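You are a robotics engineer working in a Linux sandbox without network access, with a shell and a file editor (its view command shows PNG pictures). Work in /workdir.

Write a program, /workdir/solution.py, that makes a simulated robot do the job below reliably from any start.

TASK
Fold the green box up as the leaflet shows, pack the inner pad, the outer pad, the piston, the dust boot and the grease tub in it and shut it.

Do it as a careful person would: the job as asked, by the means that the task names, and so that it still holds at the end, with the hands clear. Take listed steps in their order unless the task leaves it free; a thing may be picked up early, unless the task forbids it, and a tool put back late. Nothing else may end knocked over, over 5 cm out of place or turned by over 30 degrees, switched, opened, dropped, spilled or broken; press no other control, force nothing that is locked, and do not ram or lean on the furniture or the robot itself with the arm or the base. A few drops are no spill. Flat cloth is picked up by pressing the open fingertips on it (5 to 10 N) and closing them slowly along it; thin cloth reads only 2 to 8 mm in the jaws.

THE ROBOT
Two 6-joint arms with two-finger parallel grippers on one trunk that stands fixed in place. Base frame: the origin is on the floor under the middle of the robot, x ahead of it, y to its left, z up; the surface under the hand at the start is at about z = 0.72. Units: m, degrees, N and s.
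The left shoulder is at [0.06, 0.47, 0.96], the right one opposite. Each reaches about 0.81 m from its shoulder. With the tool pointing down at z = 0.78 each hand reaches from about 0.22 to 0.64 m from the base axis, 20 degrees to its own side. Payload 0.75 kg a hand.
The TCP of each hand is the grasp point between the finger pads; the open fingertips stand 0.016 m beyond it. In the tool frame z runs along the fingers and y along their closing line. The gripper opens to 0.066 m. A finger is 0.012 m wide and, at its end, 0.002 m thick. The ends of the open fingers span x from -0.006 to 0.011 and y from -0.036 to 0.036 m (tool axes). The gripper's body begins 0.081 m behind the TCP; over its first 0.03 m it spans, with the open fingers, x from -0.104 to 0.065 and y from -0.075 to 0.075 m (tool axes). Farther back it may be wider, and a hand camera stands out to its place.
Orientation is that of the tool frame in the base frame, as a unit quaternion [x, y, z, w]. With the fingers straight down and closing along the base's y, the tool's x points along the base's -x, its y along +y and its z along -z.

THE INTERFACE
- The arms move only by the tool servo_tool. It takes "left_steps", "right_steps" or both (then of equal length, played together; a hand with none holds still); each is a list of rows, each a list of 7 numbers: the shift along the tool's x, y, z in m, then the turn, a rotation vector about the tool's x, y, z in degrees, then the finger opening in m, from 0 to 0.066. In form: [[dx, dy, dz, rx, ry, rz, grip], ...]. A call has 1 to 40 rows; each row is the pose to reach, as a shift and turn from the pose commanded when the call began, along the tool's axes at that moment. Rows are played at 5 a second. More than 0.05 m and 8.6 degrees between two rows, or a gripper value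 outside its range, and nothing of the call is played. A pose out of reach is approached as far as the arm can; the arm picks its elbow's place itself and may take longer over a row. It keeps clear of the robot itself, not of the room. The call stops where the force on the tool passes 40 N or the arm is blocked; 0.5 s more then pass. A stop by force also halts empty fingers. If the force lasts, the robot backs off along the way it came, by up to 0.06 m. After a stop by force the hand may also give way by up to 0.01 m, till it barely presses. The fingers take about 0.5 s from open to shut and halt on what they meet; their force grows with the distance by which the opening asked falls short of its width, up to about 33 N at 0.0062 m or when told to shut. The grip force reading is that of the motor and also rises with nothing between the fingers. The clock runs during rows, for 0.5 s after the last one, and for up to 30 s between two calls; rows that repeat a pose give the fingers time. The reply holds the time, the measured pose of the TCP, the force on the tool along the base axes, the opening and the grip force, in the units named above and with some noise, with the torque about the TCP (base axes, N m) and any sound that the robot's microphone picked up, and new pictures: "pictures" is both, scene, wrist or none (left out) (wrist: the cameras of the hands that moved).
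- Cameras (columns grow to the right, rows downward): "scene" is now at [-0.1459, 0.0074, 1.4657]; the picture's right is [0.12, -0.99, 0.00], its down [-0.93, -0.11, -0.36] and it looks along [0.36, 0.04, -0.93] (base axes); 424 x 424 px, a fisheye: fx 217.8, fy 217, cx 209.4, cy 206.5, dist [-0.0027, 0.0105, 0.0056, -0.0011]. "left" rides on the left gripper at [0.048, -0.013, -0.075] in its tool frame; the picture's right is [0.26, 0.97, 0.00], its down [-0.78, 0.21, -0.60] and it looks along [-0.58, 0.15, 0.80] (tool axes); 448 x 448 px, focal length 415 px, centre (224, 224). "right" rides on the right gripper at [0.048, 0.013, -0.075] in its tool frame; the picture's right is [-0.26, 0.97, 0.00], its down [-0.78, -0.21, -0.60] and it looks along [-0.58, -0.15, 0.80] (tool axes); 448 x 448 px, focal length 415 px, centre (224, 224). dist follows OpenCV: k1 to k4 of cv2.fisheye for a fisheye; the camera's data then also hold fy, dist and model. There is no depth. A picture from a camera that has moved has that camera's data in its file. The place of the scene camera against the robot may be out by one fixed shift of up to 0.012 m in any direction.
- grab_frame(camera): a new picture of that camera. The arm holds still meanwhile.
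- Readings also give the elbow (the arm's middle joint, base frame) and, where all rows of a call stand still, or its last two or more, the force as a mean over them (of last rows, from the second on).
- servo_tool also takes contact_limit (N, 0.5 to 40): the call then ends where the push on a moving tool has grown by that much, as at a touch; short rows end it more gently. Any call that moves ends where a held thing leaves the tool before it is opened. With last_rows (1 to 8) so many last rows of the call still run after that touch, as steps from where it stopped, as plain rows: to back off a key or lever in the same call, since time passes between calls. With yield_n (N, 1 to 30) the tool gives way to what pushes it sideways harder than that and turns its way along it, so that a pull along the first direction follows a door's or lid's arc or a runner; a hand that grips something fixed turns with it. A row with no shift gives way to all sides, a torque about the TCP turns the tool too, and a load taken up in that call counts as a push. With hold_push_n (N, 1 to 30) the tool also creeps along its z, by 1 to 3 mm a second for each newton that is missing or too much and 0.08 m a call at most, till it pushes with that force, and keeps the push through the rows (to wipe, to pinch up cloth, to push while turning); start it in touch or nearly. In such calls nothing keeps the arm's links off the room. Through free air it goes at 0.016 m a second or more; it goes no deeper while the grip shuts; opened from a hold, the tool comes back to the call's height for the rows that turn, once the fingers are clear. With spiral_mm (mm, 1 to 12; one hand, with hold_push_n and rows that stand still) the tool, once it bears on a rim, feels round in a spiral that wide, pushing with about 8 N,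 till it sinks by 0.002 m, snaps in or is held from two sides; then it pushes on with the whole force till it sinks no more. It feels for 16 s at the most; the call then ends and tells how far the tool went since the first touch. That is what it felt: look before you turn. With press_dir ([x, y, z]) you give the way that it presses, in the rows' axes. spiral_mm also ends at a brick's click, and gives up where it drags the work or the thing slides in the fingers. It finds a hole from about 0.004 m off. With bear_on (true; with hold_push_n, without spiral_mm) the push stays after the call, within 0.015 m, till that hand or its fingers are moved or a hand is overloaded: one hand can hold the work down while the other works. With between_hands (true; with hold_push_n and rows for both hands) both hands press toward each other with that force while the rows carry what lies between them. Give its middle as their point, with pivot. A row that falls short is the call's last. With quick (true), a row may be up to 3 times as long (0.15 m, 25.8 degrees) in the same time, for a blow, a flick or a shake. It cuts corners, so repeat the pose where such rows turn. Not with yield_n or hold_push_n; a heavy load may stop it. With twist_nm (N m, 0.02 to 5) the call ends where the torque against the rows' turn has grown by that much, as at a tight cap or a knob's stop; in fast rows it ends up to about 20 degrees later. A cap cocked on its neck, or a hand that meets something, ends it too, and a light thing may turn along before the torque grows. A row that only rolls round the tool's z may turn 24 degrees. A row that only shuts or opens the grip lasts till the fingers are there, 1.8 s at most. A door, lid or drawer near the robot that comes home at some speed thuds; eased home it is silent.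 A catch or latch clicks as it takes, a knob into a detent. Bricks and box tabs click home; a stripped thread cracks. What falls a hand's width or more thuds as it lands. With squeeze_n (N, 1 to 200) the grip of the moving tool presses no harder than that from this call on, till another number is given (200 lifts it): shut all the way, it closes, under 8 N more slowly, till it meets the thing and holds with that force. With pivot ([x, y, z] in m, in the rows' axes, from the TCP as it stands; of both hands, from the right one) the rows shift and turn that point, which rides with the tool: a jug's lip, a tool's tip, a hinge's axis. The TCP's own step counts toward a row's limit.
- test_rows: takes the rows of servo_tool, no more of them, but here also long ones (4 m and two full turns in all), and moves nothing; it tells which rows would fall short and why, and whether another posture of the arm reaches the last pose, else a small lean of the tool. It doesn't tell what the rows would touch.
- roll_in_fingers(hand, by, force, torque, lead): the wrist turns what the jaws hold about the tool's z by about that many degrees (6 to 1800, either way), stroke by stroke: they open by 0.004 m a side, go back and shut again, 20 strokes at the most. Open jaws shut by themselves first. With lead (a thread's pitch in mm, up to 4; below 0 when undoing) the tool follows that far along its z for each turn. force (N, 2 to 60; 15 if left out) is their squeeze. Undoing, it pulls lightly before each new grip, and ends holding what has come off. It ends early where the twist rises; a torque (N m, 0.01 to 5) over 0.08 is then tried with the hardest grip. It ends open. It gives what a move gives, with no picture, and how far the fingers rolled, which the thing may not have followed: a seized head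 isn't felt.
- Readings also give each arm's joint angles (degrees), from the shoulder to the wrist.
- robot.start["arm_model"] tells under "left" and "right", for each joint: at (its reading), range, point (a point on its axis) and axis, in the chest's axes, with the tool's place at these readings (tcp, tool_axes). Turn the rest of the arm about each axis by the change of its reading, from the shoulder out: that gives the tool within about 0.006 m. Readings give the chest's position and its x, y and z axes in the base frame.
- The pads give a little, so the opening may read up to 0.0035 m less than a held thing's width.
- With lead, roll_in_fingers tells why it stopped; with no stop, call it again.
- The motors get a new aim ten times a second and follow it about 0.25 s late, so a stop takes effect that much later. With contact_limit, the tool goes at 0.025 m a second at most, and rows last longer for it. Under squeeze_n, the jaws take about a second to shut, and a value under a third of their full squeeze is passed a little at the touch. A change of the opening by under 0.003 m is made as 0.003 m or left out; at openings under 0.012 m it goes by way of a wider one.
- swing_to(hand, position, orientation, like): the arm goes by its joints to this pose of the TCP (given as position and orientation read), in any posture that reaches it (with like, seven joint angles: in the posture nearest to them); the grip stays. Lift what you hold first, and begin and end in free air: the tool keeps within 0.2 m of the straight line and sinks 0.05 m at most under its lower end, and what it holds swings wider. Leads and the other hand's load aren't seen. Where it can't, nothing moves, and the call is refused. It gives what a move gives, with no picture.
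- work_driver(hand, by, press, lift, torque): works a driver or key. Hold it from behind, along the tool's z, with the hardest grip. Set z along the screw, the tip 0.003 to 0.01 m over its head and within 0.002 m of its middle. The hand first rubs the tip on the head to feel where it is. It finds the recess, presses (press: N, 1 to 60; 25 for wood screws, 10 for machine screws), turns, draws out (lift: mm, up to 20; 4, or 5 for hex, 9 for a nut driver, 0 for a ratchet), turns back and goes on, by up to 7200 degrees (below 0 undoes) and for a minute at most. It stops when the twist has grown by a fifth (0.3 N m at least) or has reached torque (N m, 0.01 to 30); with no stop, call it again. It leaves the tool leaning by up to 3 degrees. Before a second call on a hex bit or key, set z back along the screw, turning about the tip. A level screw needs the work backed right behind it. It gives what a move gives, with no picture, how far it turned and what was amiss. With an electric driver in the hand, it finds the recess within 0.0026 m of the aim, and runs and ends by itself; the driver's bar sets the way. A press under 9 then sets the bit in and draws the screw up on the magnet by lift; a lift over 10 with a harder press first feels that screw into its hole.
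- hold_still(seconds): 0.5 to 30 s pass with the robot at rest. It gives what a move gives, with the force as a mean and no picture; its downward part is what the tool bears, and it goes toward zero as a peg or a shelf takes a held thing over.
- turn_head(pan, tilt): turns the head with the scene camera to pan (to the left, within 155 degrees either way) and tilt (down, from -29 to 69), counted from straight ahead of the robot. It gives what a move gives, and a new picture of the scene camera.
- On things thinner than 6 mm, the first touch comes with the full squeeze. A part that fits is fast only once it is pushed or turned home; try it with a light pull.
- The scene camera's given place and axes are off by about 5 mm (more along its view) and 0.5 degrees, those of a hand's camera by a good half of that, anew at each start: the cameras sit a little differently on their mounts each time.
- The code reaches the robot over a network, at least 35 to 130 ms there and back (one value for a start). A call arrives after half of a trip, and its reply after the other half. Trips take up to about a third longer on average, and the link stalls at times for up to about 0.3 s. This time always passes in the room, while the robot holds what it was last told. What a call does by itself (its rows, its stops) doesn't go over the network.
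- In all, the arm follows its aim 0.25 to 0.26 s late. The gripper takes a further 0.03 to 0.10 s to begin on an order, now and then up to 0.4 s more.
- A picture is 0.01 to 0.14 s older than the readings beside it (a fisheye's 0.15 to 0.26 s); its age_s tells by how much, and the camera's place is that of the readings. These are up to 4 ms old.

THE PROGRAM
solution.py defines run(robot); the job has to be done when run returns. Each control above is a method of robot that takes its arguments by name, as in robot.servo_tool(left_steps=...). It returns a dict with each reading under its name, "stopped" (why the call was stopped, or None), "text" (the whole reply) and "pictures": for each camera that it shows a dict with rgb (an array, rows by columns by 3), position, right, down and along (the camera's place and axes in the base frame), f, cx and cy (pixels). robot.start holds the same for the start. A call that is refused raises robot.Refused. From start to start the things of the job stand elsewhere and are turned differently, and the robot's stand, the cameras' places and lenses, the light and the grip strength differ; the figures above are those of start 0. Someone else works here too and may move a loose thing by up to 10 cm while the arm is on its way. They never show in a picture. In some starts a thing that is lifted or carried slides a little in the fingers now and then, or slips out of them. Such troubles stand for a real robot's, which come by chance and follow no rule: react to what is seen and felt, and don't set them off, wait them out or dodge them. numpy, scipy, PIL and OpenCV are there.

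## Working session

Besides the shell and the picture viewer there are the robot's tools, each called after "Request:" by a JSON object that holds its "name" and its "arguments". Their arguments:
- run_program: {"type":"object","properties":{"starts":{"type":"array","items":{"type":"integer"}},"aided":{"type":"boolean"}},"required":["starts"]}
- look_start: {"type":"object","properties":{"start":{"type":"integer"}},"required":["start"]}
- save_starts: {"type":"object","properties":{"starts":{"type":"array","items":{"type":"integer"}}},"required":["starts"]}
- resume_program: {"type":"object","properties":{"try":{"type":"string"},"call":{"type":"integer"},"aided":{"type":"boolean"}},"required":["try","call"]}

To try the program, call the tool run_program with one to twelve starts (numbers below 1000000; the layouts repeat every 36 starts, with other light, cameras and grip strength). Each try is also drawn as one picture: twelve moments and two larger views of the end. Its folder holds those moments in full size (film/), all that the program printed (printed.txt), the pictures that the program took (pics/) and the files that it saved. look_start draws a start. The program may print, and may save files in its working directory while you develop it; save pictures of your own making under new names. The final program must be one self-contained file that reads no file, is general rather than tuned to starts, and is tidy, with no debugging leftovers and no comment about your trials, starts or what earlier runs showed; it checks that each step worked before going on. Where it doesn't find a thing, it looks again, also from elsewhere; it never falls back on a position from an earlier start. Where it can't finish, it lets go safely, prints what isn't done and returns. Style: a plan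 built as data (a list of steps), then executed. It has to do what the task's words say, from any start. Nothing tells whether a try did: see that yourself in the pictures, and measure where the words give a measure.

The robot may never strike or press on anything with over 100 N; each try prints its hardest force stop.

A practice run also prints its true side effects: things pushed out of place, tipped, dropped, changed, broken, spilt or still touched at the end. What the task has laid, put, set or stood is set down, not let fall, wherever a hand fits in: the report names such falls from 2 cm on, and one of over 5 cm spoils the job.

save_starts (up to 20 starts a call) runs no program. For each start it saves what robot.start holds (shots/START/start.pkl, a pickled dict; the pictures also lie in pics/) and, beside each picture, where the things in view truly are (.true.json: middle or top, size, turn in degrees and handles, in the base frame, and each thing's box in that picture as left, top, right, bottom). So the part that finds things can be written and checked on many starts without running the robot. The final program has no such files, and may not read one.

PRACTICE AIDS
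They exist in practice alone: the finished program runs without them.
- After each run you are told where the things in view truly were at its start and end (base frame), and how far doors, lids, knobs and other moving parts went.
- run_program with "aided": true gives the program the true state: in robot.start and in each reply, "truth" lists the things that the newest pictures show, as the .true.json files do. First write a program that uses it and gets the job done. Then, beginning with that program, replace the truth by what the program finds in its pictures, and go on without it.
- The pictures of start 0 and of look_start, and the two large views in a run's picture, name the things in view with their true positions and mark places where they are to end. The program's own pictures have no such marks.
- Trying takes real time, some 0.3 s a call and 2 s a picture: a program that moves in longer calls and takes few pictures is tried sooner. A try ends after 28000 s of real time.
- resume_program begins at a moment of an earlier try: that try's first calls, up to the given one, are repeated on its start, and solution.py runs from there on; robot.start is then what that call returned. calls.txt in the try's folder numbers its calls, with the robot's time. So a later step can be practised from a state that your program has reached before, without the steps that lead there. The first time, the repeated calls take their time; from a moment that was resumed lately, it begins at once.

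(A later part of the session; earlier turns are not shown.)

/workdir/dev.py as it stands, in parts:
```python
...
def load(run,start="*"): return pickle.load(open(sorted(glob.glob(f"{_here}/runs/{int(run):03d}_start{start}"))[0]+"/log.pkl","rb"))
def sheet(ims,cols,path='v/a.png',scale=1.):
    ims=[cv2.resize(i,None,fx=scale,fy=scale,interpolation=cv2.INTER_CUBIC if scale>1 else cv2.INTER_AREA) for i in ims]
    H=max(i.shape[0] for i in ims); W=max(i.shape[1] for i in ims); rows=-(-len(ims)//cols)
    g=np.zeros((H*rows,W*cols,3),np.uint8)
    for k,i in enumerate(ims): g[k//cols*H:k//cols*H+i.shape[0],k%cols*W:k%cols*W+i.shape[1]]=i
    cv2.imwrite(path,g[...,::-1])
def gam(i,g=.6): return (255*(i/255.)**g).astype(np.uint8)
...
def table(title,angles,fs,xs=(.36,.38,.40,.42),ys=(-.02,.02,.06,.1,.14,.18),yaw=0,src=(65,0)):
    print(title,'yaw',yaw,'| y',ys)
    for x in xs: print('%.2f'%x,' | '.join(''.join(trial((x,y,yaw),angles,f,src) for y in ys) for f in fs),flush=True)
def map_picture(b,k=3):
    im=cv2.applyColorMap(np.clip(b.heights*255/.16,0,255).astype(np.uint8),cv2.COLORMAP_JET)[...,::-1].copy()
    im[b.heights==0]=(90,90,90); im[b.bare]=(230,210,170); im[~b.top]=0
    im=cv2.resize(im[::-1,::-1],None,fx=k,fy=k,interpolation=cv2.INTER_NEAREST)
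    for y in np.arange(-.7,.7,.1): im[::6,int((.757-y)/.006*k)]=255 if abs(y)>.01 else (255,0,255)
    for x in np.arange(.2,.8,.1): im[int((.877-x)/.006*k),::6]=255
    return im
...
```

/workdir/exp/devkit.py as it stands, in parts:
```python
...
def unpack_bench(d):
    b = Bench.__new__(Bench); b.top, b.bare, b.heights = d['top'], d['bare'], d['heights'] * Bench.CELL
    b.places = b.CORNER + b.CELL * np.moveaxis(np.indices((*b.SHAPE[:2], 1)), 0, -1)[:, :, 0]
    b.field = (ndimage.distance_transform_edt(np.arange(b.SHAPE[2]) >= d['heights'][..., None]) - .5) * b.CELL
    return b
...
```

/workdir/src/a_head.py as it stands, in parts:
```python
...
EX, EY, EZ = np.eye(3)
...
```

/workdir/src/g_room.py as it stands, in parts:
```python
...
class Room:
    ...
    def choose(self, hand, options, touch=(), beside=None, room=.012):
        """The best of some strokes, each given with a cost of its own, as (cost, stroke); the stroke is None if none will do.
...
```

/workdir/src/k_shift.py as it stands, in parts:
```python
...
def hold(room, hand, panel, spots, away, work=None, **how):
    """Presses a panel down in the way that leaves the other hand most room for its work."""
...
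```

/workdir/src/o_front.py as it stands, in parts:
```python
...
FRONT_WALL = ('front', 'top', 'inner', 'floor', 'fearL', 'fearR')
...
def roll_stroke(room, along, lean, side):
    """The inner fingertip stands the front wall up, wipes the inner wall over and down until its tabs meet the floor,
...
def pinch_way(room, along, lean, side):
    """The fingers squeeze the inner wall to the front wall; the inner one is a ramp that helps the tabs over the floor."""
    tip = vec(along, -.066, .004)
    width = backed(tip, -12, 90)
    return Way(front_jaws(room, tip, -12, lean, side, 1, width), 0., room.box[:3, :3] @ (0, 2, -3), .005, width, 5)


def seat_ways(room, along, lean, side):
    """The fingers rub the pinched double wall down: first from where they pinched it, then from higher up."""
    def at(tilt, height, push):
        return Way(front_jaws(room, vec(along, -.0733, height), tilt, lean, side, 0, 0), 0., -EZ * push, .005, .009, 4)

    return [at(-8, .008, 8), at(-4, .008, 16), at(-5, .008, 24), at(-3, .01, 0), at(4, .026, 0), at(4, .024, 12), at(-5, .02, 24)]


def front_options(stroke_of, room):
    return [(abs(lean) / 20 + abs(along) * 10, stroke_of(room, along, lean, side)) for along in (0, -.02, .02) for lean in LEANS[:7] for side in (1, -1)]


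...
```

```bash
cd /workdir; cat > /tmp/f1.py <<'EOF'
import sys; sys.path.insert(0,'/workdir')
import dev; from dev import *
dev.confirm=lambda r:None
A=dict(sideL=90,sideR=90,bearL=90,bearR=90,fearL=90,fearR=90)
def holdit(room): hold(room, 'left', 'floor', [(0, .055), (0, .04)], EY, lean=34)
def f_roll(room):
    holdit(room); room.angles.update(front=33.,top=12.,inner=10.)
    return room.choose('right', front_options(lambda *how: (roll_stroke(*how), [pinch_way(*how)], seat_ways(*how)), room), FRONT_WALL)[0]
def f_scoop(room):
    holdit(room); room.angles.update(front=0.,top=12.,inner=10.)
    return room.choose('right', front_options(scoop_stroke, room), FRONT_WALL)[0]
for s in map(int,sys.argv[1:]):
    for yaw in (0,):
        table(f'start {s} roll | scoop',A,[f_roll,f_scoop],xs=(.31,.325,.34,.355,.37),ys=(0,.015,.03,.045,.06),yaw=yaw,src=(69,s))
EOF
(time python3 /tmp/f1.py 20 0 > /tmp/o1.txt &  python3 /tmp/f1.py 3 26 > /tmp/o2.txt; wait); cat /tmp/o1.txt /tmp/o2.txt
```

```text
start 20 roll | scoop yaw 0 | y (0, 0.015, 0.03, 0.045, 0.06)
0.31   0.6  0.7  0.7  1.1  1.1 |   -    7.3  -    4.4  1.0
0.33   3.9  -    4.9  -    5.1 |   -    -    6.8  5.3  3.4
0.34   -    -    7.2  -    6.9 |   -    -    -    -    5.8
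0.35   -    -    -    -    -   |   -    -    -    -    1.9
0.37   -    -    -    -    -   |   -    -    -    3.3  1.4
start 0 roll | scoop yaw 0 | y (0, 0.015, 0.03, 0.045, 0.06)
0.31   0.2  0.2  0.4  0.4  1.4 |   6.2  5.3  3.6  1.3  0.1
0.33   0.0  0.0  0.4  1.1  1.5 |   5.6  6.2  5.3  1.2  0.0
0.34   0.4  0.4  0.7  1.2  1.9 |   -    6.1  4.4  0.4  0.0
0.35   0.6  0.6  0.9  1.6  2.4 |   6.6  5.8  4.8  1.1  0.2
0.37   1.7  0.6  1.3  2.0  2.5 |   6.0  6.2  5.5  2.3  1.3
start 3 roll | scoop yaw 0 | y (0, 0.015, 0.03, 0.045, 0.06)
0.31   0.4  0.4  0.4  0.6  1.1 |   0.0  0.0  0.0  0.0  0.0
0.33   0.4  0.4  0.4  0.8  1.5 |   0.0  0.0  0.0  0.0  0.0
0.34   0.4  0.4  0.6  1.1  1.8 |   0.0  0.0  0.0  0.0  0.0
0.35   0.4  0.5  0.8  1.5  1.7 |   0.0  0.0  0.0  0.0  0.0
0.37   0.4  0.6  1.2  1.4  1.9 |   0.0  0.0  0.0  0.0  0.0
start 26 roll | scoop yaw 0 | y (0, 0.015, 0.03, 0.045, 0.06)
0.31   0.0  0.0  0.1  0.3  1.1 |   0.0  0.0  0.0  0.0  0.0
0.33   0.0  0.0  0.0  0.8  1.5 |   0.0  0.0  0.0  0.0  0.0
0.34   0.4  0.4  0.6  1.1  1.9 |   0.0  0.0  0.0  0.0  0.0
0.35   0.4  0.5  0.8  1.5  2.3 |   0.1  0.0  0.0  0.0  0.0
0.37   0.6  0.6  1.2  2.0  2.2 |   0.2  0.0  0.0  0.0  0.0
real	0m23.693s
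user	0m23.058s
sys	0m0.267s
```

```bash
cd /workdir; cat src/f_map.py; cat > /tmp/m1.py <<'EOF'
import sys; sys.path.insert(0,'/workdir')
from dev import *
ims=[]
for a in sys.argv[1:]:
    r,s=map(int,a.split(':')); L=load(r,s); b=unpack_bench(L[-1]['bench']); ims.append(map_picture(b,3)[:,90:-60])
    e=[e for e in L if e.get('snap')=='scene'][0]; ims.append(gam(e['pic']['rgb'],.75))
sheet(ims,2)
EOF
python3 /tmp/m1.py 69:20 69:0
```

```text
# ---------------------------------------------------------------- a map of the bench
# Where a ray ends on bare bench, nothing stands in its way. What no such ray has passed through is taken as solid,
# up to a height not much over its width.

def block(pose, low, high, radius=0.):
    """A solid between two corners, in the axes of a pose; its edges along z are rounded with a radius."""
    low, high = np.asarray(low, float), np.asarray(high, float)
    return inv(pose @ frame(p=(low + high) / 2)), (high - low) / 2 - (radius, radius, 0), radius


def distances(points, solids):
    """How far each point lies outside of the nearest solid."""
    if not solids:
        return np.full(len(points), 1.)

    def joined(a, b):
        return np.hypot(np.maximum(a, 0), np.maximum(b, 0)) + np.minimum(np.maximum(a, b), 0)

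    if len(points) * len(solids) > 3e5 and len(solids) > 1:
        return np.minimum(distances(points, solids[::2]), distances(points, solids[1::2]))
    T, half, radius = (np.array(column) for column in zip(*solids))
    x, y, z = np.moveaxis(np.abs(points @ T[:, :3, :3].transpose(0, 2, 1) + T[:, None, :3, 3]) - half[:, None], 2, 0)
    return joined(joined(x, y) - radius[:, None], z).min(0)


DECK = block(np.eye(4), (-.5, -.8, TABLE + .02), (.183, .8, .836))
BENCH = block(np.eye(4), (0, -1, 0), (1.2, 1, TABLE))


def blank_solids(pose):
    return [block(pose, (*outline.min(0), 0), (*outline.max(0), CARD)) for _, _, _, outline in PANELS.values()]


class Bench:
    """The bench's extent, the bare places on it, and the heights of what stands on it apart from the job's own things."""
    CORNER, CELL, SHAPE = vec(.1, -.8, TABLE), .006, (130, 260, 50)

    def __init__(self, views, own):
        self.places = self.CORNER + self.CELL * np.moveaxis(np.indices((*self.SHAPE[:2], 1)), 0, -1)[:, :, 0]
        masks = [self.bare_pixels(view, own) for view in views]

        def shows(view, mask, points):
            P = apply(inv(view.pose), points)
            uv = view.pixels(P)
            return view.inside(uv, 0) & (P[..., 2] > .03) & (sample(mask.astype(np.float32), uv) > .9)

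        def opened(mask, size):
            return cv2.morphologyEx(mask.astype(np.uint8), cv2.MORPH_OPEN, np.ones((size, size)))

        bare, seen = (np.any([shows(view, pair[k], self.places) for view, pair in zip(views, masks)], 0) for k in (0, 1))
        patches = ndimage.label(opened(bare, 6))[0]
        largest = (patches == np.bincount(patches.ravel())[1:].argmax() + 1).astype(np.uint8)
        self.top = cv2.fillConvexPoly(np.zeros_like(largest), cv2.convexHull(cv2.findNonZero(largest)), 1) > 0
        self.bare = self.top & (bare | (distances(self.places.reshape(-1, 3), own) < .008).reshape(bare.shape))
        standing = opened(seen & ndimage.binary_erosion(self.top, iterations=3, border_value=1) & ~self.bare, 2) > 0
        columns = self.places[standing][:, None] + np.outer(np.arange(self.SHAPE[2]), EZ * self.CELL)
        solid = np.zeros(self.SHAPE, bool)
        solid[standing] = ~np.any([shows(view, pair[0] | (tones(view)['blue'] > .5), columns) for view, pair in zip(views, masks)], 0)
        solid[standing, :2] = True
        solid = ndimage.binary_propagation(solid & (np.arange(self.SHAPE[2]) == 0), mask=solid)
        things, count = ndimage.label(standing)
        widths = 2 * ndimage.maximum(ndimage.distance_transform_edt(standing), things, np.arange(count + 1))
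        solid &= np.arange(self.SHAPE[2]) < (1.3 * widths + 3)[things][:, :, None]
        solid = np.logical_or.accumulate(solid[:, :, ::-1], 2)[:, :, ::-1]
        self.heights = solid.sum(2) * self.CELL
        self.field = (ndimage.distance_transform_edt(~solid) - .5) * self.CELL

    @staticmethod
    def bare_pixels(view, own):
        """Which pixels show bare bench, a long strip of tape or the flat blank, and which show the bench's level at all and not the robot."""
        uv = np.moveaxis(np.indices(view.light.shape[::-1], np.float32), 0, -1).transpose(1, 0, 2)
        known = (view.hidden < .5) & (np.maximum(*(-view.onto(uv, z)[..., 0] for z in (.836, .8))) < -.19)
        wood = tones(view)['wood'] > .5
        count, strips = cv2.connectedComponents((tones(view)['yellow'] >= .5).astype(np.uint8))
        for k in np.flatnonzero(np.bincount(strips.ravel())[1:] > 30) + 1:
            sides = cv2.minAreaRect(view.onto(uv[strips == k], TABLE)[:, :2].astype(np.float32))[1]
            wood[strips == k] = max(sides) > 2.5 * min(sides)
        green = view.share > .15
        wood[green] = distances(view.onto(uv[green], TABLE), own) < .008
        size = 3 if view.dist is not None else 7
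        return cv2.morphologyEx((wood & known).astype(np.uint8), cv2.MORPH_OPEN, np.ones((size, size))) > 0, known

    def clearance(self, points):
        """How far each point is from what stands on the bench."""
        return ndimage.map_coordinates(self.field, ((points - self.CORNER) / self.CELL).T, order=1, mode='nearest')
```

View /workdir/v/a.png

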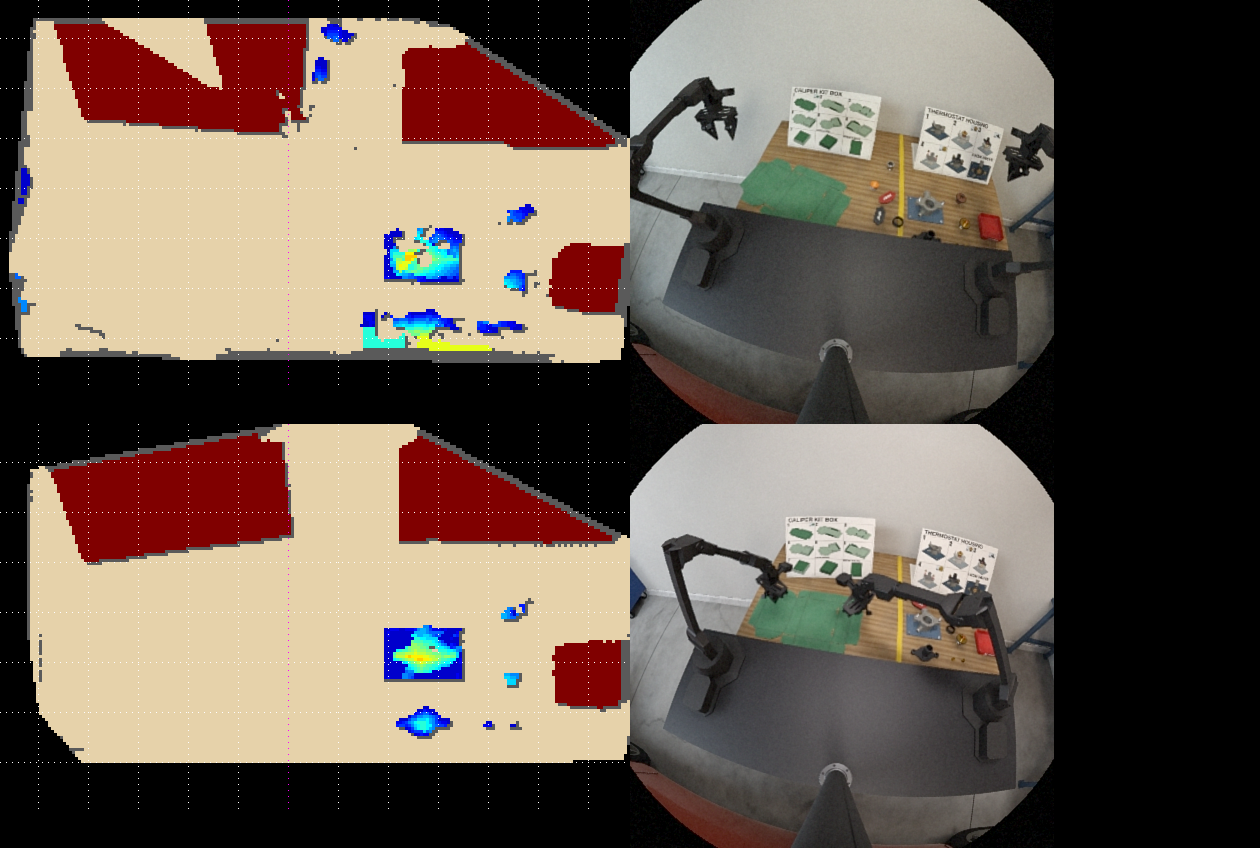

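```bash
cd /workdir; cat src/q_parts.py; cat src/e_parts.py | head -60; cat /tmp/a1.py
```

```text
# ---------------------------------------------------------------- moving the parts
# A grasp is the tool's pose in the part's axes. The part is set down level, so it leans there as it did when it was picked up.

def grasps(part):
    """The ways to take a part across its width, each with a cost."""
    for yaw in range(0, 360, 15):
        askew = 0 if part.round else abs(wrap(2 * yaw) / 2)
        for lean in (0, 10, -10, 20, -20, 28, -28, 35, -35, 41, -41) if askew < 20 else ():
            for tilt in (0, 6, -6):
                R = turn(EZ, yaw) @ turn(EX, tilt) @ turn(EY, lean)
                height = max(.003, part.height - .017) + .005 * abs(R[2, 0]) + .02 * abs(R[2, 1])
                middle = vec(0, 0, .65 * part.height) - R[:, 2] * (.65 * part.height - height) / R[2, 2]
                yield abs(lean) / 15 + abs(tilt) / 4 + askew / 5, tool_pose(middle, -R[:, 2], R[:, 1])


def pick_stroke(part, pose, grasp):
    """From where the camera sees the part between the open fingers, down round it, and up with it."""
    down, opening = pose @ grasp, min(WIDE, 2 * part.half[1] + .018)
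    return [Way(down @ frame(p=(.025, 0, -.055)), WIDE), Way(raised(down, .03), opening), Way(down, opening, step=.008), Way(raised(down, .045), 0., step=.015, width=2 * part.half[1])]


def put_stroke(part, pose, grasp, over):
    down, width = pose @ grasp, 2 * part.half[1]
    return [Way(raised(down, height), 0., step=step, width=width + more) for height, step, more in ((over, .025, 0), (.015, .015, 0), (0, .004, .005))]


def choose_move(room, name, places, over):
    """The hand, the grasp and the place with which a part is best moved. places gives the poses that it may have, each with a cost."""
    part, start, best = PARTS[name], room.parts[name], (np.inf, None)
    options = sorted(grasps(part), key=lambda option: option[0])
    for hand in HANDS:
        room.park(hand)
    for hand in sorted(HANDS, key=lambda hand: np.linalg.norm(SHOULDER[hand] - start[:3, 3])):
        picks = [(cost + room.choose(hand, [(0, pick_stroke(part, start, grasp))], (name,), room=.008)[0], grasp) for cost, grasp in options if cost < best[0]]
        for cost, grasp in sorted(picks, key=lambda pick: pick[0])[:12]:
            if cost < best[0]:
                room.load[hand] = part.balls(inv(grasp))
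                more, stroke = room.choose(hand, [(extra, put_stroke(part, pose, grasp, over)) for extra, pose in places(hand, grasp) if cost + extra < best[0]], (name,), room=.006)
                room.load[hand] = NO_LOAD
                if cost + more < best[0]:
                    best = (cost + more, hand, grasp, stroke[-1].pose @ inv(grasp))
    if best[1] is None:
        raise Trouble(f'no hand can move the {name}')
    print(name, best[1], 'cost %.2f' % best[0], 'z', (start @ best[2])[:3, 2].round(2), start[:2, 3].round(3), '->', best[3][:2, 3].round(3), round(yaw_of(best[3])))  # DEV
    return best[1:]


def find_again(room, name):
    """Looks for a part that is not where it was, first round that place and then over the whole bench."""
    place = room.parts[name][:2, 3]
    hand = min(HANDS, key=lambda hand: np.linalg.norm(SHOULDER[hand][:2] - place))
    nearby = [(hand, (*(place + share * (SHOULDER[hand][:2] - place)), height), place) for share, height in ((.2, 1.), (.05, 1.06))]
    for hand, eye, target in [*nearby, *OVERVIEW, *FURTHER_VIEWS]:
        view = look_at(room, hand, vec(*eye), vec(*target, TABLE))
        pose, score = PARTS[name].find(view, target, .2) if view else (None, 0)
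        if score > SURE:
            room.parts[name] = pose
            return
    raise Trouble(f'the {name} is not in sight')


def holds(room, hand, part):
    return room.rig.arm[hand].width > (.4 if part.tone == 'dark' and part.round else .8) * 2 * part.half[1]


def pick(room, hand, name, grasp):
    """Takes a part up. Gives the grasp that it then has."""
    rig, part, known = room.rig, PARTS[name], room.parts[name]
    room.travel(hand, pick_stroke(part, known, grasp)[0].pose, WIDE)
    pose, score = part.find(rig.look(hand), known[:2, 3], .025, known[2, 3])
    print('look', name, round(score, 2), pose is not None and ((pose - known)[:2, 3] * 1000).round(1))  # DEV
    if score < .5 or not part.round and abs(wrap(2 * (yaw_of(pose) - yaw_of(known)))) > 20:
        find_again(room, name)
        raise Trouble(f'the {name} had been moved')
    if part.round or abs(wrap(yaw_of(pose) - yaw_of(known))) > 90:
        pose = pose @ frame(turn(EZ, yaw_of(known) - yaw_of(pose) if part.round else 180))
    room.parts[name] = pose
    _, near, down, up = pick_stroke(part, pose, grasp)
    rig.follow(hand, [near])
    rig.settle(hand)
    if not rig.follow(hand, [down]):
        raise Trouble(f'the fingers do not get round the {name}')
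    rig.settle(hand, .0015, 2)
    rig.follow(hand, [Way(down.pose, 0., wait=6)], squeeze_n=part.squeeze)
    sync(rig, room, 'grip', hand)  # DEV
    rig.carrying, room.load[hand] = True, part.balls(inv(grasp))
    del room.parts[name]
    lifted = rig.follow(hand, [up])
    sync(rig, room, 'up', hand)  # DEV
    return lifted and holds(room, hand, part)


def move_part(room, name, places, over):
    """Moves a part to the best of some places, and sees that it is there."""
    rig, part = room.rig, PARTS[name]
    hand, grasp, goal = choose_move(room, name, places, over)
    arm = rig.arm[hand]
    above, *down = put_stroke(part, goal, grasp, over)
    try:
        if not pick(room, hand, name, grasp):
            raise Trouble(f'the {name} slipped from the fingers')
        room.travel(hand, above.pose)
        rig.settle(hand, .002, 2)
        if not holds(room, hand, part):
            raise Trouble(f'the {name} slipped from the fingers')
        rig.follow(hand, down[:1])
        rig.settle(hand, .0015, 2)
        rig.follow(hand, [Way(down[1].pose, 0., -3 * EZ, down[1].step, wait=2)])
        sync(rig, room, 'down', hand)  # DEV
    finally:
        if rig.carrying:
            below = (arm.pose @ inv(grasp))[:2, 3]
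            room.parts[name] = frame(goal[:3, :3], (*below, goal[2, 3]))
            rig.carrying, room.load[hand] = False, NO_LOAD
    opening = max(arm.width + .006, 2 * part.half[1] + .005)
    rig.follow(hand, [Way(arm.aim, opening, wait=3), Way(raised(arm.aim, .02), opening, step=.008), Way(above.pose, opening)], squeeze_n=200)
    view = look_from(room, hand, [(k, raised(down[1].pose @ frame(p=(.025, 0, -.055)), over + .02 * k)) for k in range(3)])
    pose, score = part.find(view, goal[:2, 3], .025, goal[2, 3]) if view else (None, 0)
    print('put', name, round(score, 2), pose is not None and (((pose - goal)[:2, 3] * 1000).round(1), round(wrap(yaw_of(pose) - yaw_of(goal)))))  # DEV
    if score > .5:
        room.parts[name] = pose
    else:
        find_again(room, name)


def work_area(room):
    """How far each place of the bench is from where the box, or a finger beside it, will be."""
    poses = [room.box] + [stage_pose(stage) for stage in STAGES]
    solids = [block(stage_pose('front'), (-.06, -.22, 0), (.06, 0, CARD))]
    for A, B, stage in zip(poses, poses[1:], STAGES):
        frames = panel_frames(dict.fromkeys(STAGES[stage][1], 90))
        for s in np.linspace(0, 1, 7):
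            solids += [block(blend(A, B, s) @ frames[name], (*outline.min(0), 0), (*outline.max(0), CARD)) for name, (_, _, _, outline) in PANELS.items()]
    return distances(room.bench.places.reshape(-1, 3), solids).reshape(room.bench.top.shape)


def set_aside(room, name):
    """Moves a part out of the way of the folding, if it lies in that."""
    part, bench, clear = PARTS[name], room.bench, work_area(room)
    rim = np.array(part.layers[0][0]) / 1000

    def least(field, spots, yaw):
        points = spots[..., None, :2] + rim @ turn(EZ, yaw)[:2, :2].T
        return sample(field.astype(np.float32), (points - bench.CORNER[:2])[..., ::-1] / bench.CELL).min(-1)

    def in_the_way():
        return least(clear, room.parts[name][:3, 3], yaw_of(room.parts[name])) < .022

    others = distances(bench.places.reshape(-1, 3), [PARTS[other].solid(pose) for other, pose in room.parts.items() if other != name])
    bare = ndimage.distance_transform_edt(bench.bare & (bench.places[..., 0] > .2)) * bench.CELL
    free = np.min([clear - .014, others.reshape(clear.shape) - .004, bare], 0)
    spots = bench.places[::2, ::2][free[::2, ::2] > .03]
    yaws = range(0, 360, 30 if part.round else 15)
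    spare = np.array([least(free, spots, yaw) for yaw in yaws])

    def places(hand, grasp):
        reach = np.linalg.norm((spots - SHOULDER[hand])[:, :2], axis=1)
        costs = 2 * np.linalg.norm(spots - room.parts[name][:3, 3], axis=1) + 15 * np.maximum(0, reach - .53) + 50 * np.maximum(0, .028 - spare)
        costs[spare < .016] = np.inf
        return [(costs[j, k], frame(turn(EZ, yaws[j]), spots[k])) for j in range(len(yaws)) for k in np.argsort(costs[j])[:150:5]]

    if in_the_way():
        move_part(room, name, places, .045)
        if in_the_way():
            raise Trouble(f'the {name} is still in the way')


def in_tray(room, name):
    x, y, z = apply(inv(room.box), PARTS[name].balls(room.parts[name])[:, :3]).T
    return np.abs(x).max() < .087 and -.054 < y.min() and y.max() < .064


def pack(room, name, slot):
    """Sets a part down in the tray, at about a place of its floor."""
    def places(hand, grasp):
        return [(np.hypot(dx, dy) * 150, room.box @ frame(turn(EZ, yaw), (slot[0] + dx, slot[1] + dy, CARD)))
                for dx in (0, -.004, .004, -.008, .008) for dy in (0, -.004, .004, -.008, .008) for yaw in range(0, 360, 15 if PARTS[name].round else 180)]

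    if not in_tray(room, name):
        confirm(room)
        move_part(room, name, places, .065)
        if not in_tray(room, name):
            raise Trouble(f'the {name} does not lie clear of the walls')


# ---------------------------------------------------------------- finding the parts
# A part is an upright solid of one tone. Its pose is the one at which that tone ends just where its outline should be seen.

def ramp(x, zero, one):
    return np.clip((x - zero) / (one - zero), 0, 1)


def tones(view):
    """For each pixel, from 0 to 1, how far it has each of the tones that tell the things on the bench apart."""
    if not hasattr(view, 'tones'):
        r, g, b = cv2.split(cv2.GaussianBlur(view.rgb, (0, 0), .7) + 4)
        warm, yellow = np.log(r / g), np.log(g / b)
        grey = ramp(np.abs(warm + yellow), .42, .2) * ramp(np.abs(warm), .3, .18)
        view.tones = {'red': ramp(warm, .35, .6) * ramp(yellow, .45, .25),
                      'orange': np.maximum(ramp(warm, .3, .48) * ramp(yellow, .45, .65), ramp(r, 215, 245) * ramp(warm, .15, .22)),
                      'dark': np.maximum(ramp(np.abs(warm + yellow), .5, .3) * ramp(np.abs(warm), .3, .2) * ramp(view.light, 150, 110), ramp(view.light / (cv2.dilate(view.light, np.ones((5, 5))) + 1), .7, .5) * ramp(view.light, 80, 50)),
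                      'grey': grey,
                      'blue': ramp(warm, -.05, -.12) * ramp(yellow, -.08, -.16),
                      'yellow': ramp(warm, -.05, .05) * ramp(warm, .46, .38) * ramp(yellow, .56, .66),
                      'wood': ramp(warm, .1, .16) * ramp(warm, .46, .38) * ramp(yellow, .17, .25) * ramp(yellow, .66, .56) * ramp(view.light, 12, 20)}
    return view.tones


def disc(radius):
    return np.array([(np.cos(a), np.sin(a)) for a in np.radians(np.arange(0, 360, 15))]) * radius


class Part:
    """A loose part. Its layers of the one tone are each an outline, a hole and two depths under its top, in millimetres."""

    def __init__(self, name, height, tone, squeeze, *layers):
        self.name, self.height, self.tone, self.squeeze, self.layers = name, height, tone, squeeze, layers
        self.half = np.max(layers[0][0], 0) / 1000
        self.round = np.ptp(self.half) < .002

    def solid(self, pose):
        return block(pose, (*-self.half, 0), (*self.half, self.height), self.half[1] * (1 if self.round else .7))

    def balls(self, pose, radius=.007):
        """Balls that fill the part's rim, each as its middle and its radius."""
        rim = np.array(self.layers[0][0])[::2] / 1000
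        rim *= 1 - radius / np.linalg.norm(rim, axis=1, keepdims=True)
        return np.array([(*apply(pose, (x, y, z)), radius) for x, y in rim for z in (radius, self.height - radius)])

    def shadow(self, toward, yaw, cell, size):
        """A mask of the part as it shows in the plane of its top, from a camera that lies this far to the side for each unit of height."""
        mask = np.zeros((2 * size + 1,) * 2, np.uint8)
        for outline, hole, start, end in self.layers:
            for depth in np.linspace(start, end, 2 + int((end - start) * np.linalg.norm(toward))):
                shapes = [(np.array(shape) @ turn(EZ, yaw)[:2, :2].T + toward * depth) / 1000 for shape in (outline, hole) if shape is not None]
                cv2.fillPoly(mask, [np.round((shape / cell + size) * 16).astype(np.int32) for shape in shapes], 1, shift=4)
        return mask

    def guesses(self, view, top, middle, reach, cell=.003):
        """The few places and turns at which a rough pattern of the part fits a picture best."""
        grid = np.arange(-reach - .06, reach + .06, cell)
        x, y = np.meshgrid(middle[0] + grid, middle[1] + grid)
        P = apply(inv(view.pose), np.stack([x, y, np.full(x.shape, top - self.layers[-1][3] / 2000)], -1))
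        uv = view.pixels(P)
        known = view.inside(uv, 0) & (P[..., 2] > .02) & (sample(view.hidden, uv) < .5)
import sys; sys.path.insert(0,'/workdir')
from dev import *
ims=[]
for s in (2,21,31,0,20,34):
    V,T=shot(s); v=V['scene']
    g=np.stack(np.meshgrid(np.arange(.9,0,-.002),np.arange(.6,-.6,-.002),indexing='ij'),-1)
    P=np.dstack([g,np.full(g.shape[:2],TABLE)])
    im=gam(np.clip(sample(v.rgb,v.project(P)),0,255),.75).copy()
    for y in np.arange(-.5,.6,.1): im[::8,int((.6-y)/.002)]=255 if abs(y)>.01 else (255,0,255)
    for x in np.arange(.1,.9,.1): im[int((.9-x)/.002),::8]=255
    cv2.putText(im,str(s),(5,20),0,.7,(255,255,0),2); ims.append(im)
    if s in (2,21,31): print(s,{k:np.round(t.get('centre',t.get('top'))[:2],2).tolist() for k,t in T.items() if 'green box ' not in k})
sheet(ims,3,scale=.85)
```

```bash
cd /workdir; python3 /tmp/a1.py; sed -n 95,110p src/e_parts.py; grep -n "LEVELS =" src/m_crease.py
```

```text
2 {'green box': [0.31, 0.18], 'inner pad': [0.48, -0.07], 'outer pad': [0.61, 0.07], 'piston': [0.59, -0.08], 'dust boot': [0.52, -0.15], 'grease tub': [0.53, 0.03]}
21 {'green box': [0.32, 0.21], 'inner pad': [0.44, -0.1], 'outer pad': [0.47, 0.03], 'piston': [0.34, -0.02], 'dust boot': [0.63, 0.19], 'grease tub': [0.65, 0.11], 'leaflet': [0.51, 0.49]}
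31 {'green box': [0.31, 0.17], 'inner pad': [0.52, -0.07], 'outer pad': [0.61, 0.1], 'piston': [0.45, -0.09], 'dust boot': [0.54, 0.02], 'grease tub': [0.59, -0.03], 'leaflet': [0.61, 0.42]}
        if not rough:
            return None, 0.
        score, (x, y, yaw) = self.refine(view, top, max(rough, key=lambda pair: pair[0])[1], (1, 1, .4, .4))
        return frame(turn(EZ, yaw), (x, y, level)), score


PLATE = _both([(32, -21), (36, -5.5), (44, -5.5), (44, 4), (39, 4), (37.5, 7), (23, 18.3), (8, 20.8)])
LINING = _both([(27.5, -17), (32, 4), (20, 14), (8, 16.5)])
PARTS = {part.name: part for part in (
    Part('inner pad', .016, 'red', 22, (PLATE, None, 0, 5)),
    Part('outer pad', .016, 'dark', 22, (PLATE, None, 0, 5), (LINING, None, 5, 16)),
    Part('piston', .026, 'grey', 15, (disc(17), None, 0, 1)),
    Part('dust boot', .016, 'dark', 5, (disc(21.5), disc(16), 3, 13), (disc(19), disc(16), 0, 16)),
    Part('grease tub', .024, 'orange', 8, (disc(18), None, 0, 5)))}


7:LEVELS = (-2.8, -2.3, -3.3, -1.8, -2.8, -1.2, -2.5)
```

View /workdir/v/a.png

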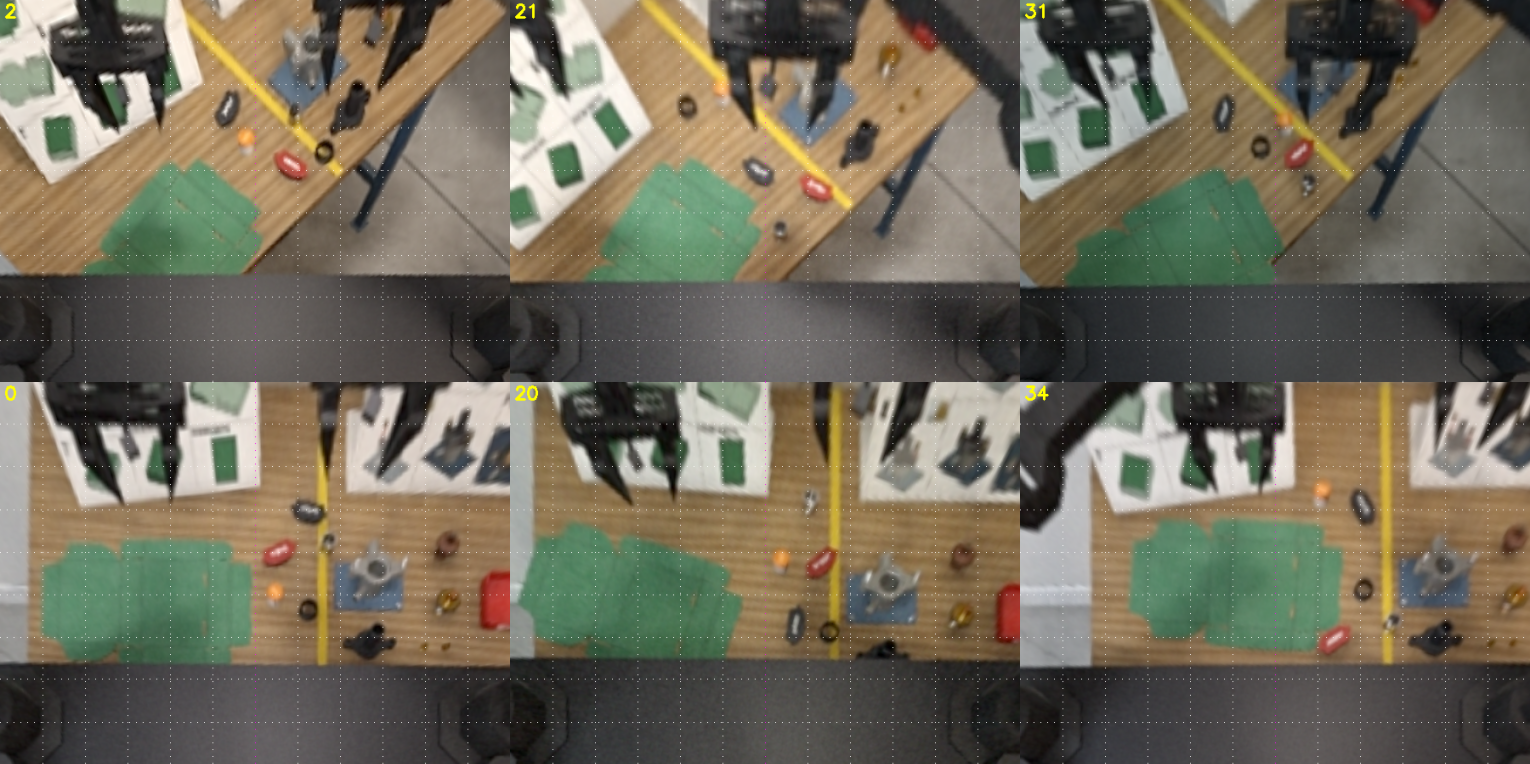

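```bash
cd /workdir; cat src/p_lid.py; grep -h "pair cost" runs/069_start{3,20}/printed.txt | tr '\n' ' '; for s in 3 26; do sed -n '/== 24/,$p' runs/069_start$s/printed.txt | cut -c1-190 | head -42; done
```

```text
# ---------------------------------------------------------------- shutting the lid
# One hand takes the lid over with shut fingers. The other holds the tray down, and later steers the flap in.

LID_HINGE, FLAP_HINGE, FLAP_EDGE = .1247, .2678, .3072
LID = ('back', 'lid', 'flap', 'wingL', 'wingR')


def lid_point(along, distance, swing):
    """A point of the lid's outer face; the back wall takes the first 90 degrees of the swing, and the lid's crease the rest."""
    return apply(panel_frames({'back': min(swing, 90), 'lid': max(swing - 90, 0)})['lid'], (along, LID_HINGE + distance, 0))


def shut_fingers(room, point, R, toward):
    """The tool's pose with the fingertips' foremost corner, in a direction, at a point of the box."""
    ends = np.vstack([finger_end(0) * (1, s, 1) for s in (1, -1)]) @ R.T
    foremost = ends[ends @ toward > (ends @ toward).max() - .001].mean(0)
    return room.box @ frame(R, point - foremost * (0, 1, 1) - R @ TIP)


def lid_finger(room, point, tilt, lean, side, toward, force, step=.012, wait=0):
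    R = tool_pose(np.zeros(3), turn(EY, lean) @ turn(EX, -tilt) @ -EZ, side * EX)[:3, :3]
    return Way(shut_fingers(room, point, R, toward), 0., room.box[:3, :3] @ toward * force, step, wait=wait)


def lid_lift_stroke(room, along, lean, side, goal=56):
    """The fingers' side bears on the corner between lid and flap and takes it up by friction, so that it stays off the table."""
    def at(swing, force, shift=(0, 0, 0), step=.012):
        return lid_finger(room, lid_point(along, FLAP_HINGE - LID_HINGE, swing) + (0, .0015, .001) + shift, 28, lean, side, -EY, force, step)

    stroke = [at(0, 0, (0, .035, .06), .025), at(0, 0, (0, .035, .005), .025), at(0, 4, step=.008)]
    stroke += [at(swing, np.interp(swing, (0, 20, 45), (7, 5.5, 3))) for swing in np.linspace(0, goal, 9)]
    return stroke + [at(swing, 1, step=.02) for swing in (42, 30)] + [at(18, 0, (0, .01, 0)), at(18, 0, (0, .04, 0), .025)]


def swing_stroke(room, along, lean, side):
    """The fingers get under the lid and take it over, always drawing it outward a little, so that the back wall stands up first.
    In three parts: up to where the tray must be let go, down to where the flap is steered, and home."""
    def at(swing, distance, force, step=.012, wait=0, shift=(0, 0, 0)):
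        tilt = np.interp(swing, (55, 110), (50, 28))
        return lid_finger(room, lid_point(along, distance, swing) + shift, tilt, lean, side, turn(EX, max(swing, 60)) @ EZ, force, step, wait)

    up = [at(9, .125, 0, .025, shift=(0, .065, .03)), at(9, .125, 0, .025, shift=(0, .05, 0))]
    up += [at(swing, np.interp(swing, (9, 55, 90), (.124, .118, .124)), np.interp(swing, (20, 60), (0, 1.5))) for swing in (9, 20, 30, 40, 50, 60, 70, 80, 90)]
    up += [at(100, .126, 2, wait=5), at(112, .128, 2), at(122, .09, 3), at(130, .05, 4.5), at(143, .052, 4.5)]
    down = [at(158, .055, 3.5, .005, 2)]
    home = [at(165, .057, 10, .003), at(172, .058, 14, .003, 2), at(180, .06, 16, .004, 3)]
    return up, down, home + [Way(raised(home[-1].pose, .06), 0.)]


def lid_options(stroke_of, room):
    return [(abs(lean) / 15 + abs(along) * 10, stroke_of(room, along, lean, side)) for along in (0, -.03) for lean in LEANS[:5] for side in (1, -1)]


def steer_stroke(room, along, lean, side, swing=158.):
    """The fingers' side pushes the flap's edge in until it hangs over the tray, stays while the lid comes down, and leaves."""
    R = tool_pose(np.zeros(3), turn(EY, lean) @ turn(EX, 24 - 3 * side) @ -EZ, side * EX)[:3, :3]

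    def at(y, z, force=0., step=.025):
        return Way(shut_fingers(room, vec(along, y, z), R, EY), 0., room.box[:3, :3] @ EY * force, step)

    return [at(-.108, .068), at(-.085, .066, 0, .008), at(-.072, .061, 4, .005), at(-.059, .057, 6, .005)], [at(-.085, .06, 0, .01), at(-.11, .11)]


def ridge_stroke(room, along, lean, side):
    """Shut fingers press the front wall down, and lean out of the flap's way."""
    def at(shift, force=(0, 0, 0), step=.025):
        way = lid_finger(room, vec(along, -.0735, .052) + shift, -45, lean, side, -EZ, 0, step)
        way.force = room.box[:3, :3] @ force
        return way

    return [at((0, -.03, .06)), at((0, 0, .008))], [at((0, 0, 0), step=.004), at((0, 0, 0), (0, 0, -18)), at((0, 0, 0), (0, 5, -18))], [at((0, 0, 0)), at((0, -.035, .015), step=.012)]


def shut_lid(room, hand='left'):
    rig, helper = room.rig, OTHER[hand]
    toward, press, leave = room.best(helper, lid_options(ridge_stroke, room), FRONT_WALL, 'front wall')
    room.travel(helper, toward[0].pose, 0.)
    rig.follow(helper, toward[1:])
    rig.settle(helper)
    rig.follow(helper, press); sync(rig, room, 'ridge', helper)  # DEV
    lift = room.best(hand, lid_options(lid_lift_stroke, room), LID, 'lid')
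    room.travel(hand, lift[0].pose, 0.)
    for a, b in ((1, 8), (8, 12), (12, 99)): rig.follow(hand, lift[a:b]); sync(rig, room, 'lift', hand)  # DEV
    room.angles.update(back=16, lid=3)
    swings = [(cost, parts) for cost, parts in lid_options(swing_stroke, room) if min(slack(rig.arm[hand].joints(way.pose)) for way in sum(parts, [])) > 8]
    up = room.best(hand, [(cost, parts[0]) for cost, parts in swings], LID, 'lid')
    down, home = next(parts[1:] for _, parts in swings if parts[0] is up)
    room.travel(hand, up[0].pose, 0.)
    for a, b in ((1, 7), (7, 13), (13, 14), (14, 99)): rig.follow(hand, up[a:b]); sync(rig, room, 'up', hand)  # DEV
    rig.follow(helper, leave); sync(rig, room, 'left', helper)  # DEV
    rig.follow(hand, down); sync(rig, room, 'down', hand)  # DEV
    room.angles.update(back=90, lid=68)
    steer, away = room.best(helper, [(abs(lean) / 15 + abs(side - np.sign(rig.arm[helper].aim[:3, 1] @ room.box[:3, 0])), steer_stroke(room, 0, lean, side)) for lean in LEANS[:5] for side in (1, -1)], LID + FRONT_WALL, 'flap')
    rig.follow(helper, steer[:1])
    rig.settle(helper)
    for k in (1, 2, 3): rig.follow(helper, steer[k:k + 1]); sync(rig, room, 'steer', helper)  # DEV
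    for k in (0, 1): rig.follow(hand, home[k:k + 1]); sync(rig, room, 'home', hand)  # DEV
    rig.follow(helper, away); sync(rig, room, 'away', helper)  # DEV
    for k in (2, 3): rig.follow(hand, home[k:k + 1]); sync(rig, room, 'home', hand)  # DEV
    for h in HANDS: room.park(h)
    room.angles.update(back=88, lid=92, flap=88)
    rig.look('scene'); sync(rig, room, 'END')  # DEV


pair cost 0.13 pair cost 0.38 pair cost 3.40 pair cost 4.10 pair cost 0.06 pair cost 3.46 pair cost 2.93 pair cost 3.54 pair cost 3.74 pair cost 3.70 pair cost 2.66 pair cost 0.11 pair cost 0.29 pair cost 3.54 pair cost 4.73 pair cost 0.05 pair cost 3.47 pair cost 2.94 pair cost 3.86 == 24 shut the lid | call 687 t 1315
front wall right [-0.    0.71 -0.71] cost 0.02 slack 27 gap 48 q [ 36.  21. 121.  78.  39.  57.]
694 ridge      tip -1 -74 51.3 miss -0.9 -3.6 -4.1 F -8 -10 19 w 0.0 g 22 |  | 335 -12 721 y0 t0
lid left [ 0.   -0.47 -0.88] cost 0.04 slack 19 gap 45 q [ 13.  16. 135.  57.  34.  56.]
stopped: stopped in row 9 (left hand): the force on the tool passed its limit at 40 N (the readings are from after the stop); the commanded pose is now the measured one []
696 lift       tip 2 291 2.5 miss 0.0 0.0 0.0 F -0 -0 -1 w 0.0 g 0 | front 90.5 | 335 -12 721 y0 t0
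697 lift       tip 1 189 162.9 miss 0.8 -1.1 4.8 F 0 1 -8 w 0.0 g 0 | flap 65.4 lid 21.5 | 335 -12 721 y0 t0
698 lift       tip 3 302 60.5 miss 2.9 -2.9 2.5 F 8 -3 -9 w 0.0 g 0 | flap 60.4 lid 6.1 | 335 -12 721 y-1 t0
lid left [ 0.   -0.77 -0.64] cost 0.02 slack 23 gap 16 q [ -1.  28. 136.  79.  53.  21.]
701 up         tip 1 187 126.2 miss 0.9 -0.4 1.4 F 0 2 -9 w 0.0 g 0 | front 89.8 lid 17.7 | 336 -12 721 y-1 t0
702 up         tip -0 33 167.7 miss -0.2 -0.8 0.9 F -8 12 0 w 0.0 g 0 | lid 22.6 | 336 -12 721 y-1 t0
703 up         tip 1 29 128.9 miss 0.6 -5.1 4.2 F 2 -1 6 w 0.0 g 0 | back 90.5 flap 59.9 lid 33.8 | 336 -11 721 y-1 t0
704 up         tip 0 40 80.3 miss 0.2 -0.3 0.2 F -6 9 6 w 0.0 g 0 | bearL 90.0 bearR 90.0 lid 53.6 | 336 -11 721 y-1 t0
705 left       tip -2 -107 73.9 miss -2.3 -2.2 3.4 F 8 7 -9 w 0.0 g 22 | lid 54.5 | 336 -11 721 y-1 t0
706 down       tip 1 27 69.7 miss 1.5 1.4 -2.0 F -8 12 6 w 0.0 g 0 | lid 69.5 | 336 -14 721 y-1 t0
flap right [-0.    0.36 -0.93] cost 0.04 slack 26 gap 36 q [ 43.  25. 111.  30.  35. 107.]
711 steer      tip -0 -93 63.7 miss -0.5 -3.9 -0.7 F -9 -10 2 w 0.0 g 23 | flap 62.4 | 336 -14 721 y-1 t0
712 steer      tip -0 -80 55.5 miss -0.2 -3.3 -3.9 F -9 -14 -0 w 0.0 g 22 | flap 87.7 lid 68.4 | 336 -14 721 y-1 t0
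713 steer      tip -0 -64 54.6 miss -0.3 -0.5 -0.8 F -9 -14 1 w 0.0 g 22 | flap 111.6 lid 67.8 | 336 -15 721 y-1 t0
714 home       tip 2 24 66.0 miss 2.3 6.3 -2.2 F -10 22 15 w 0.0 g 0 | flap 116.4 lid 74.1 | 337 -15 721 y-1 t0
stopped: stopped in row 5 (left hand): the force on the tool passed its limit at 40 N (the readings are from after the stop); the commanded pose is now the measured one []
715 home       tip 3 23 65.5 miss 0.0 0.0 0.0 F -2 3 1 w 0.0 g 0 | back 90.0 flap 115.0 lid 75.8 | 338 -17 721 y-1 t0
716 away       tip -2 -117 111.5 miss -2.5 -2.7 3.2 F 8 10 -6 w 0.0 g 22 | back 86.0 bearL 89.4 bearR 89.3 flap 91.8 lid 79.9 | 338 -20 721 y-1 t0
717 home       tip 2 15 51.7 miss 1.9 3.2 -1.8 F -4 10 21 w 0.0 g 0 | back 90.6 bearL 92.2 bearR 92.1 flap 88.4 lid 92.0 wingR 94.5 | 338 -22 721 y0 t0
718 home       tip 1 12 112.7 miss 0.7 -0.1 -0.8 F -0 2 -8 w 0.0 g 0 | back 87.4 bearL 89.5 bearR 89.4 flap 86.2 lid 93.5 | 338 -22 721 y0 t0
723 END        |  | 338 -22 721 y0 t0
== 24 shut the lid | call 749 t 1480
front wall right [-0.    0.71 -0.71] cost 0.01 slack 23 gap 52 q [  35.   20.  119.   80.   35. -116.]
755 ridge      tip -1 -70 54.7 miss -0.5 0.4 -0.5 F -7 -10 19 w 0.0 g 25 | front 90.3 | 345 -6 721 y0 t0
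lid left [ 0.   -0.47 -0.88] cost 0.04 slack 17 gap 44 q [ 15.  17. 135.  47.  32.  56.]
stopped: stopped in row 7 (left hand): the force on the tool passed its limit at 40 N (the readings are from after the stop); the commanded pose is now the measured one []
757 lift       tip 3 299 4.0 miss 0.0 0.0 0.0 F 2 -5 0 w 0.4 g 2 |  | 345 -6 721 y0 t0
758 lift       tip -3 188 163.1 miss -3.1 -1.8 5.0 F -1 1 -9 w 0.0 g 0 | flap 60.7 | 345 -6 721 y0 t0
759 lift       tip -2 305 60.7 miss -2.2 0.3 2.7 F 11 -5 -9 w 0.0 g 0 |  | 345 -6 721 y0 t0
lid left [ 0.   -0.77 -0.64] cost 0.02 slack 21 gap 16 q [  1.  28. 136.  69.  50.  20.]
762 up         tip 2 187 127.7 miss 2.1 -0.6 2.9 F 1 2 -9 w 0.0 g 0 | front 89.5 inner 98.6 lid 13.0 top 80.4 | 347 -35 721 y0 t0
763 up         tip -0 32 171.4 miss -0.5 -2.5 4.6 F -10 13 2 w 0.1 g 0 | lid 61.8 | 346 -55 721 y-2 t0
764 up         tip 2 26 152.5 miss 2.5 -8.3 27.8 F -3 6 25 w 0.4 g 1 | lid 88.4 | 348 -59 721 y-2 t0
stopped: stopped in row 3 (left hand): the force on the tool passed its limit at 50 N (the readings are from after the stop); the commanded pose is now the measured one []
765 up         tip 4 24 152.3 miss 0.0 0.0 0.0 F -5 6 -1 w 0.0 g 0 | bearL 94.5 | 350 -61 721 y-3 t0
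766 left       tip 4 -103 72.6 miss 4.4 1.7 2.3 F 9 8 -10 w 0.0 g 26 | lid 87.9 | 350 -61 721 y-3 t0
stopped: stopped in row 9 (left hand): the force on the tool passed its limit at 40 N (the readings are from after the stop); the commanded pose is now the measured one []
767 down       tip 8 17 152.7 miss 0.0 0.0 0.0 F 3 -3 1 w 0.1 g 0 | wingL 91.4 | 353 -67 721 y-3 t0
flap right [-0.    0.45 -0.89] cost 0.03 slack 20 gap 42 q [ 41.  25. 113.  47.  29. -83.]
770 steer      tip -2 -91 60.5 miss -1.7 -1.3 -3.3 F -9 -10 4 w 0.0 g 26 |  | 353 -67 721 y-3 t0
771 steer      tip -2 -74 57.9 miss -1.9 2.0 -0.9 F -10 -11 4 w 0.0 g 26 | bearL 97.9 | 353 -67 721 y-3 t0
772 steer      tip -3 -60 54.5 miss -3.4 3.4 -0.3 F -9 -11 6 w 0.0 g 25 | back 21.2 bearL 96.9 | 353 -67 721 y-3 t0
stopped: stopped in row 11 (left hand): the force on the tool passed its limit at 40 N (the readings are from after the stop); the commanded pose is now the measured one []
773 home       tip 9 12 153.0 miss 0.0 0.0 0.0 F 1 -4 0 w 0.1 g 0 | back 22.6 bearL 106.4 lid 87.4 wingL 92.5 | 354 -69 721 y-3 t0
stopped: stopped in row 10 (left hand): the force on the tool passed its limit at 40 N (the readings are from after the stop); the commanded pose is now the measured one []
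774 home       tip 10 9 152.6 miss 0.0 0.0 0.0 F 0 -3 1 w 0.1 g 0 | bearL 114.2 lid 88.0 wingL 94.3 | 355 -70 721 y-3 t0
775 away       tip 2 -113 107.3 miss 1.9 1.0 -0.5 F 10 10 -7 w 0.0 g 25 |  | 355 -70 721 y-3 t0
776 home       tip -6 26 31.0 miss -6.3 13.7 -22.5 F -9 14 5 w 0.0 g 0 | back 35.5 bearL 88.4 bearR 92.2 lid 58.8 wingL 90.3 | 355 -100 721 y-1 t0
777 home       tip 0 13 113.8 miss 0.2 0.8 0.3 F -1 3 -8 w 0.0 g 0 | back 34.3 lid 61.4 | 355 -105 721 y0 t0
782 END        |  | 355 -105 721 y0 t0
```

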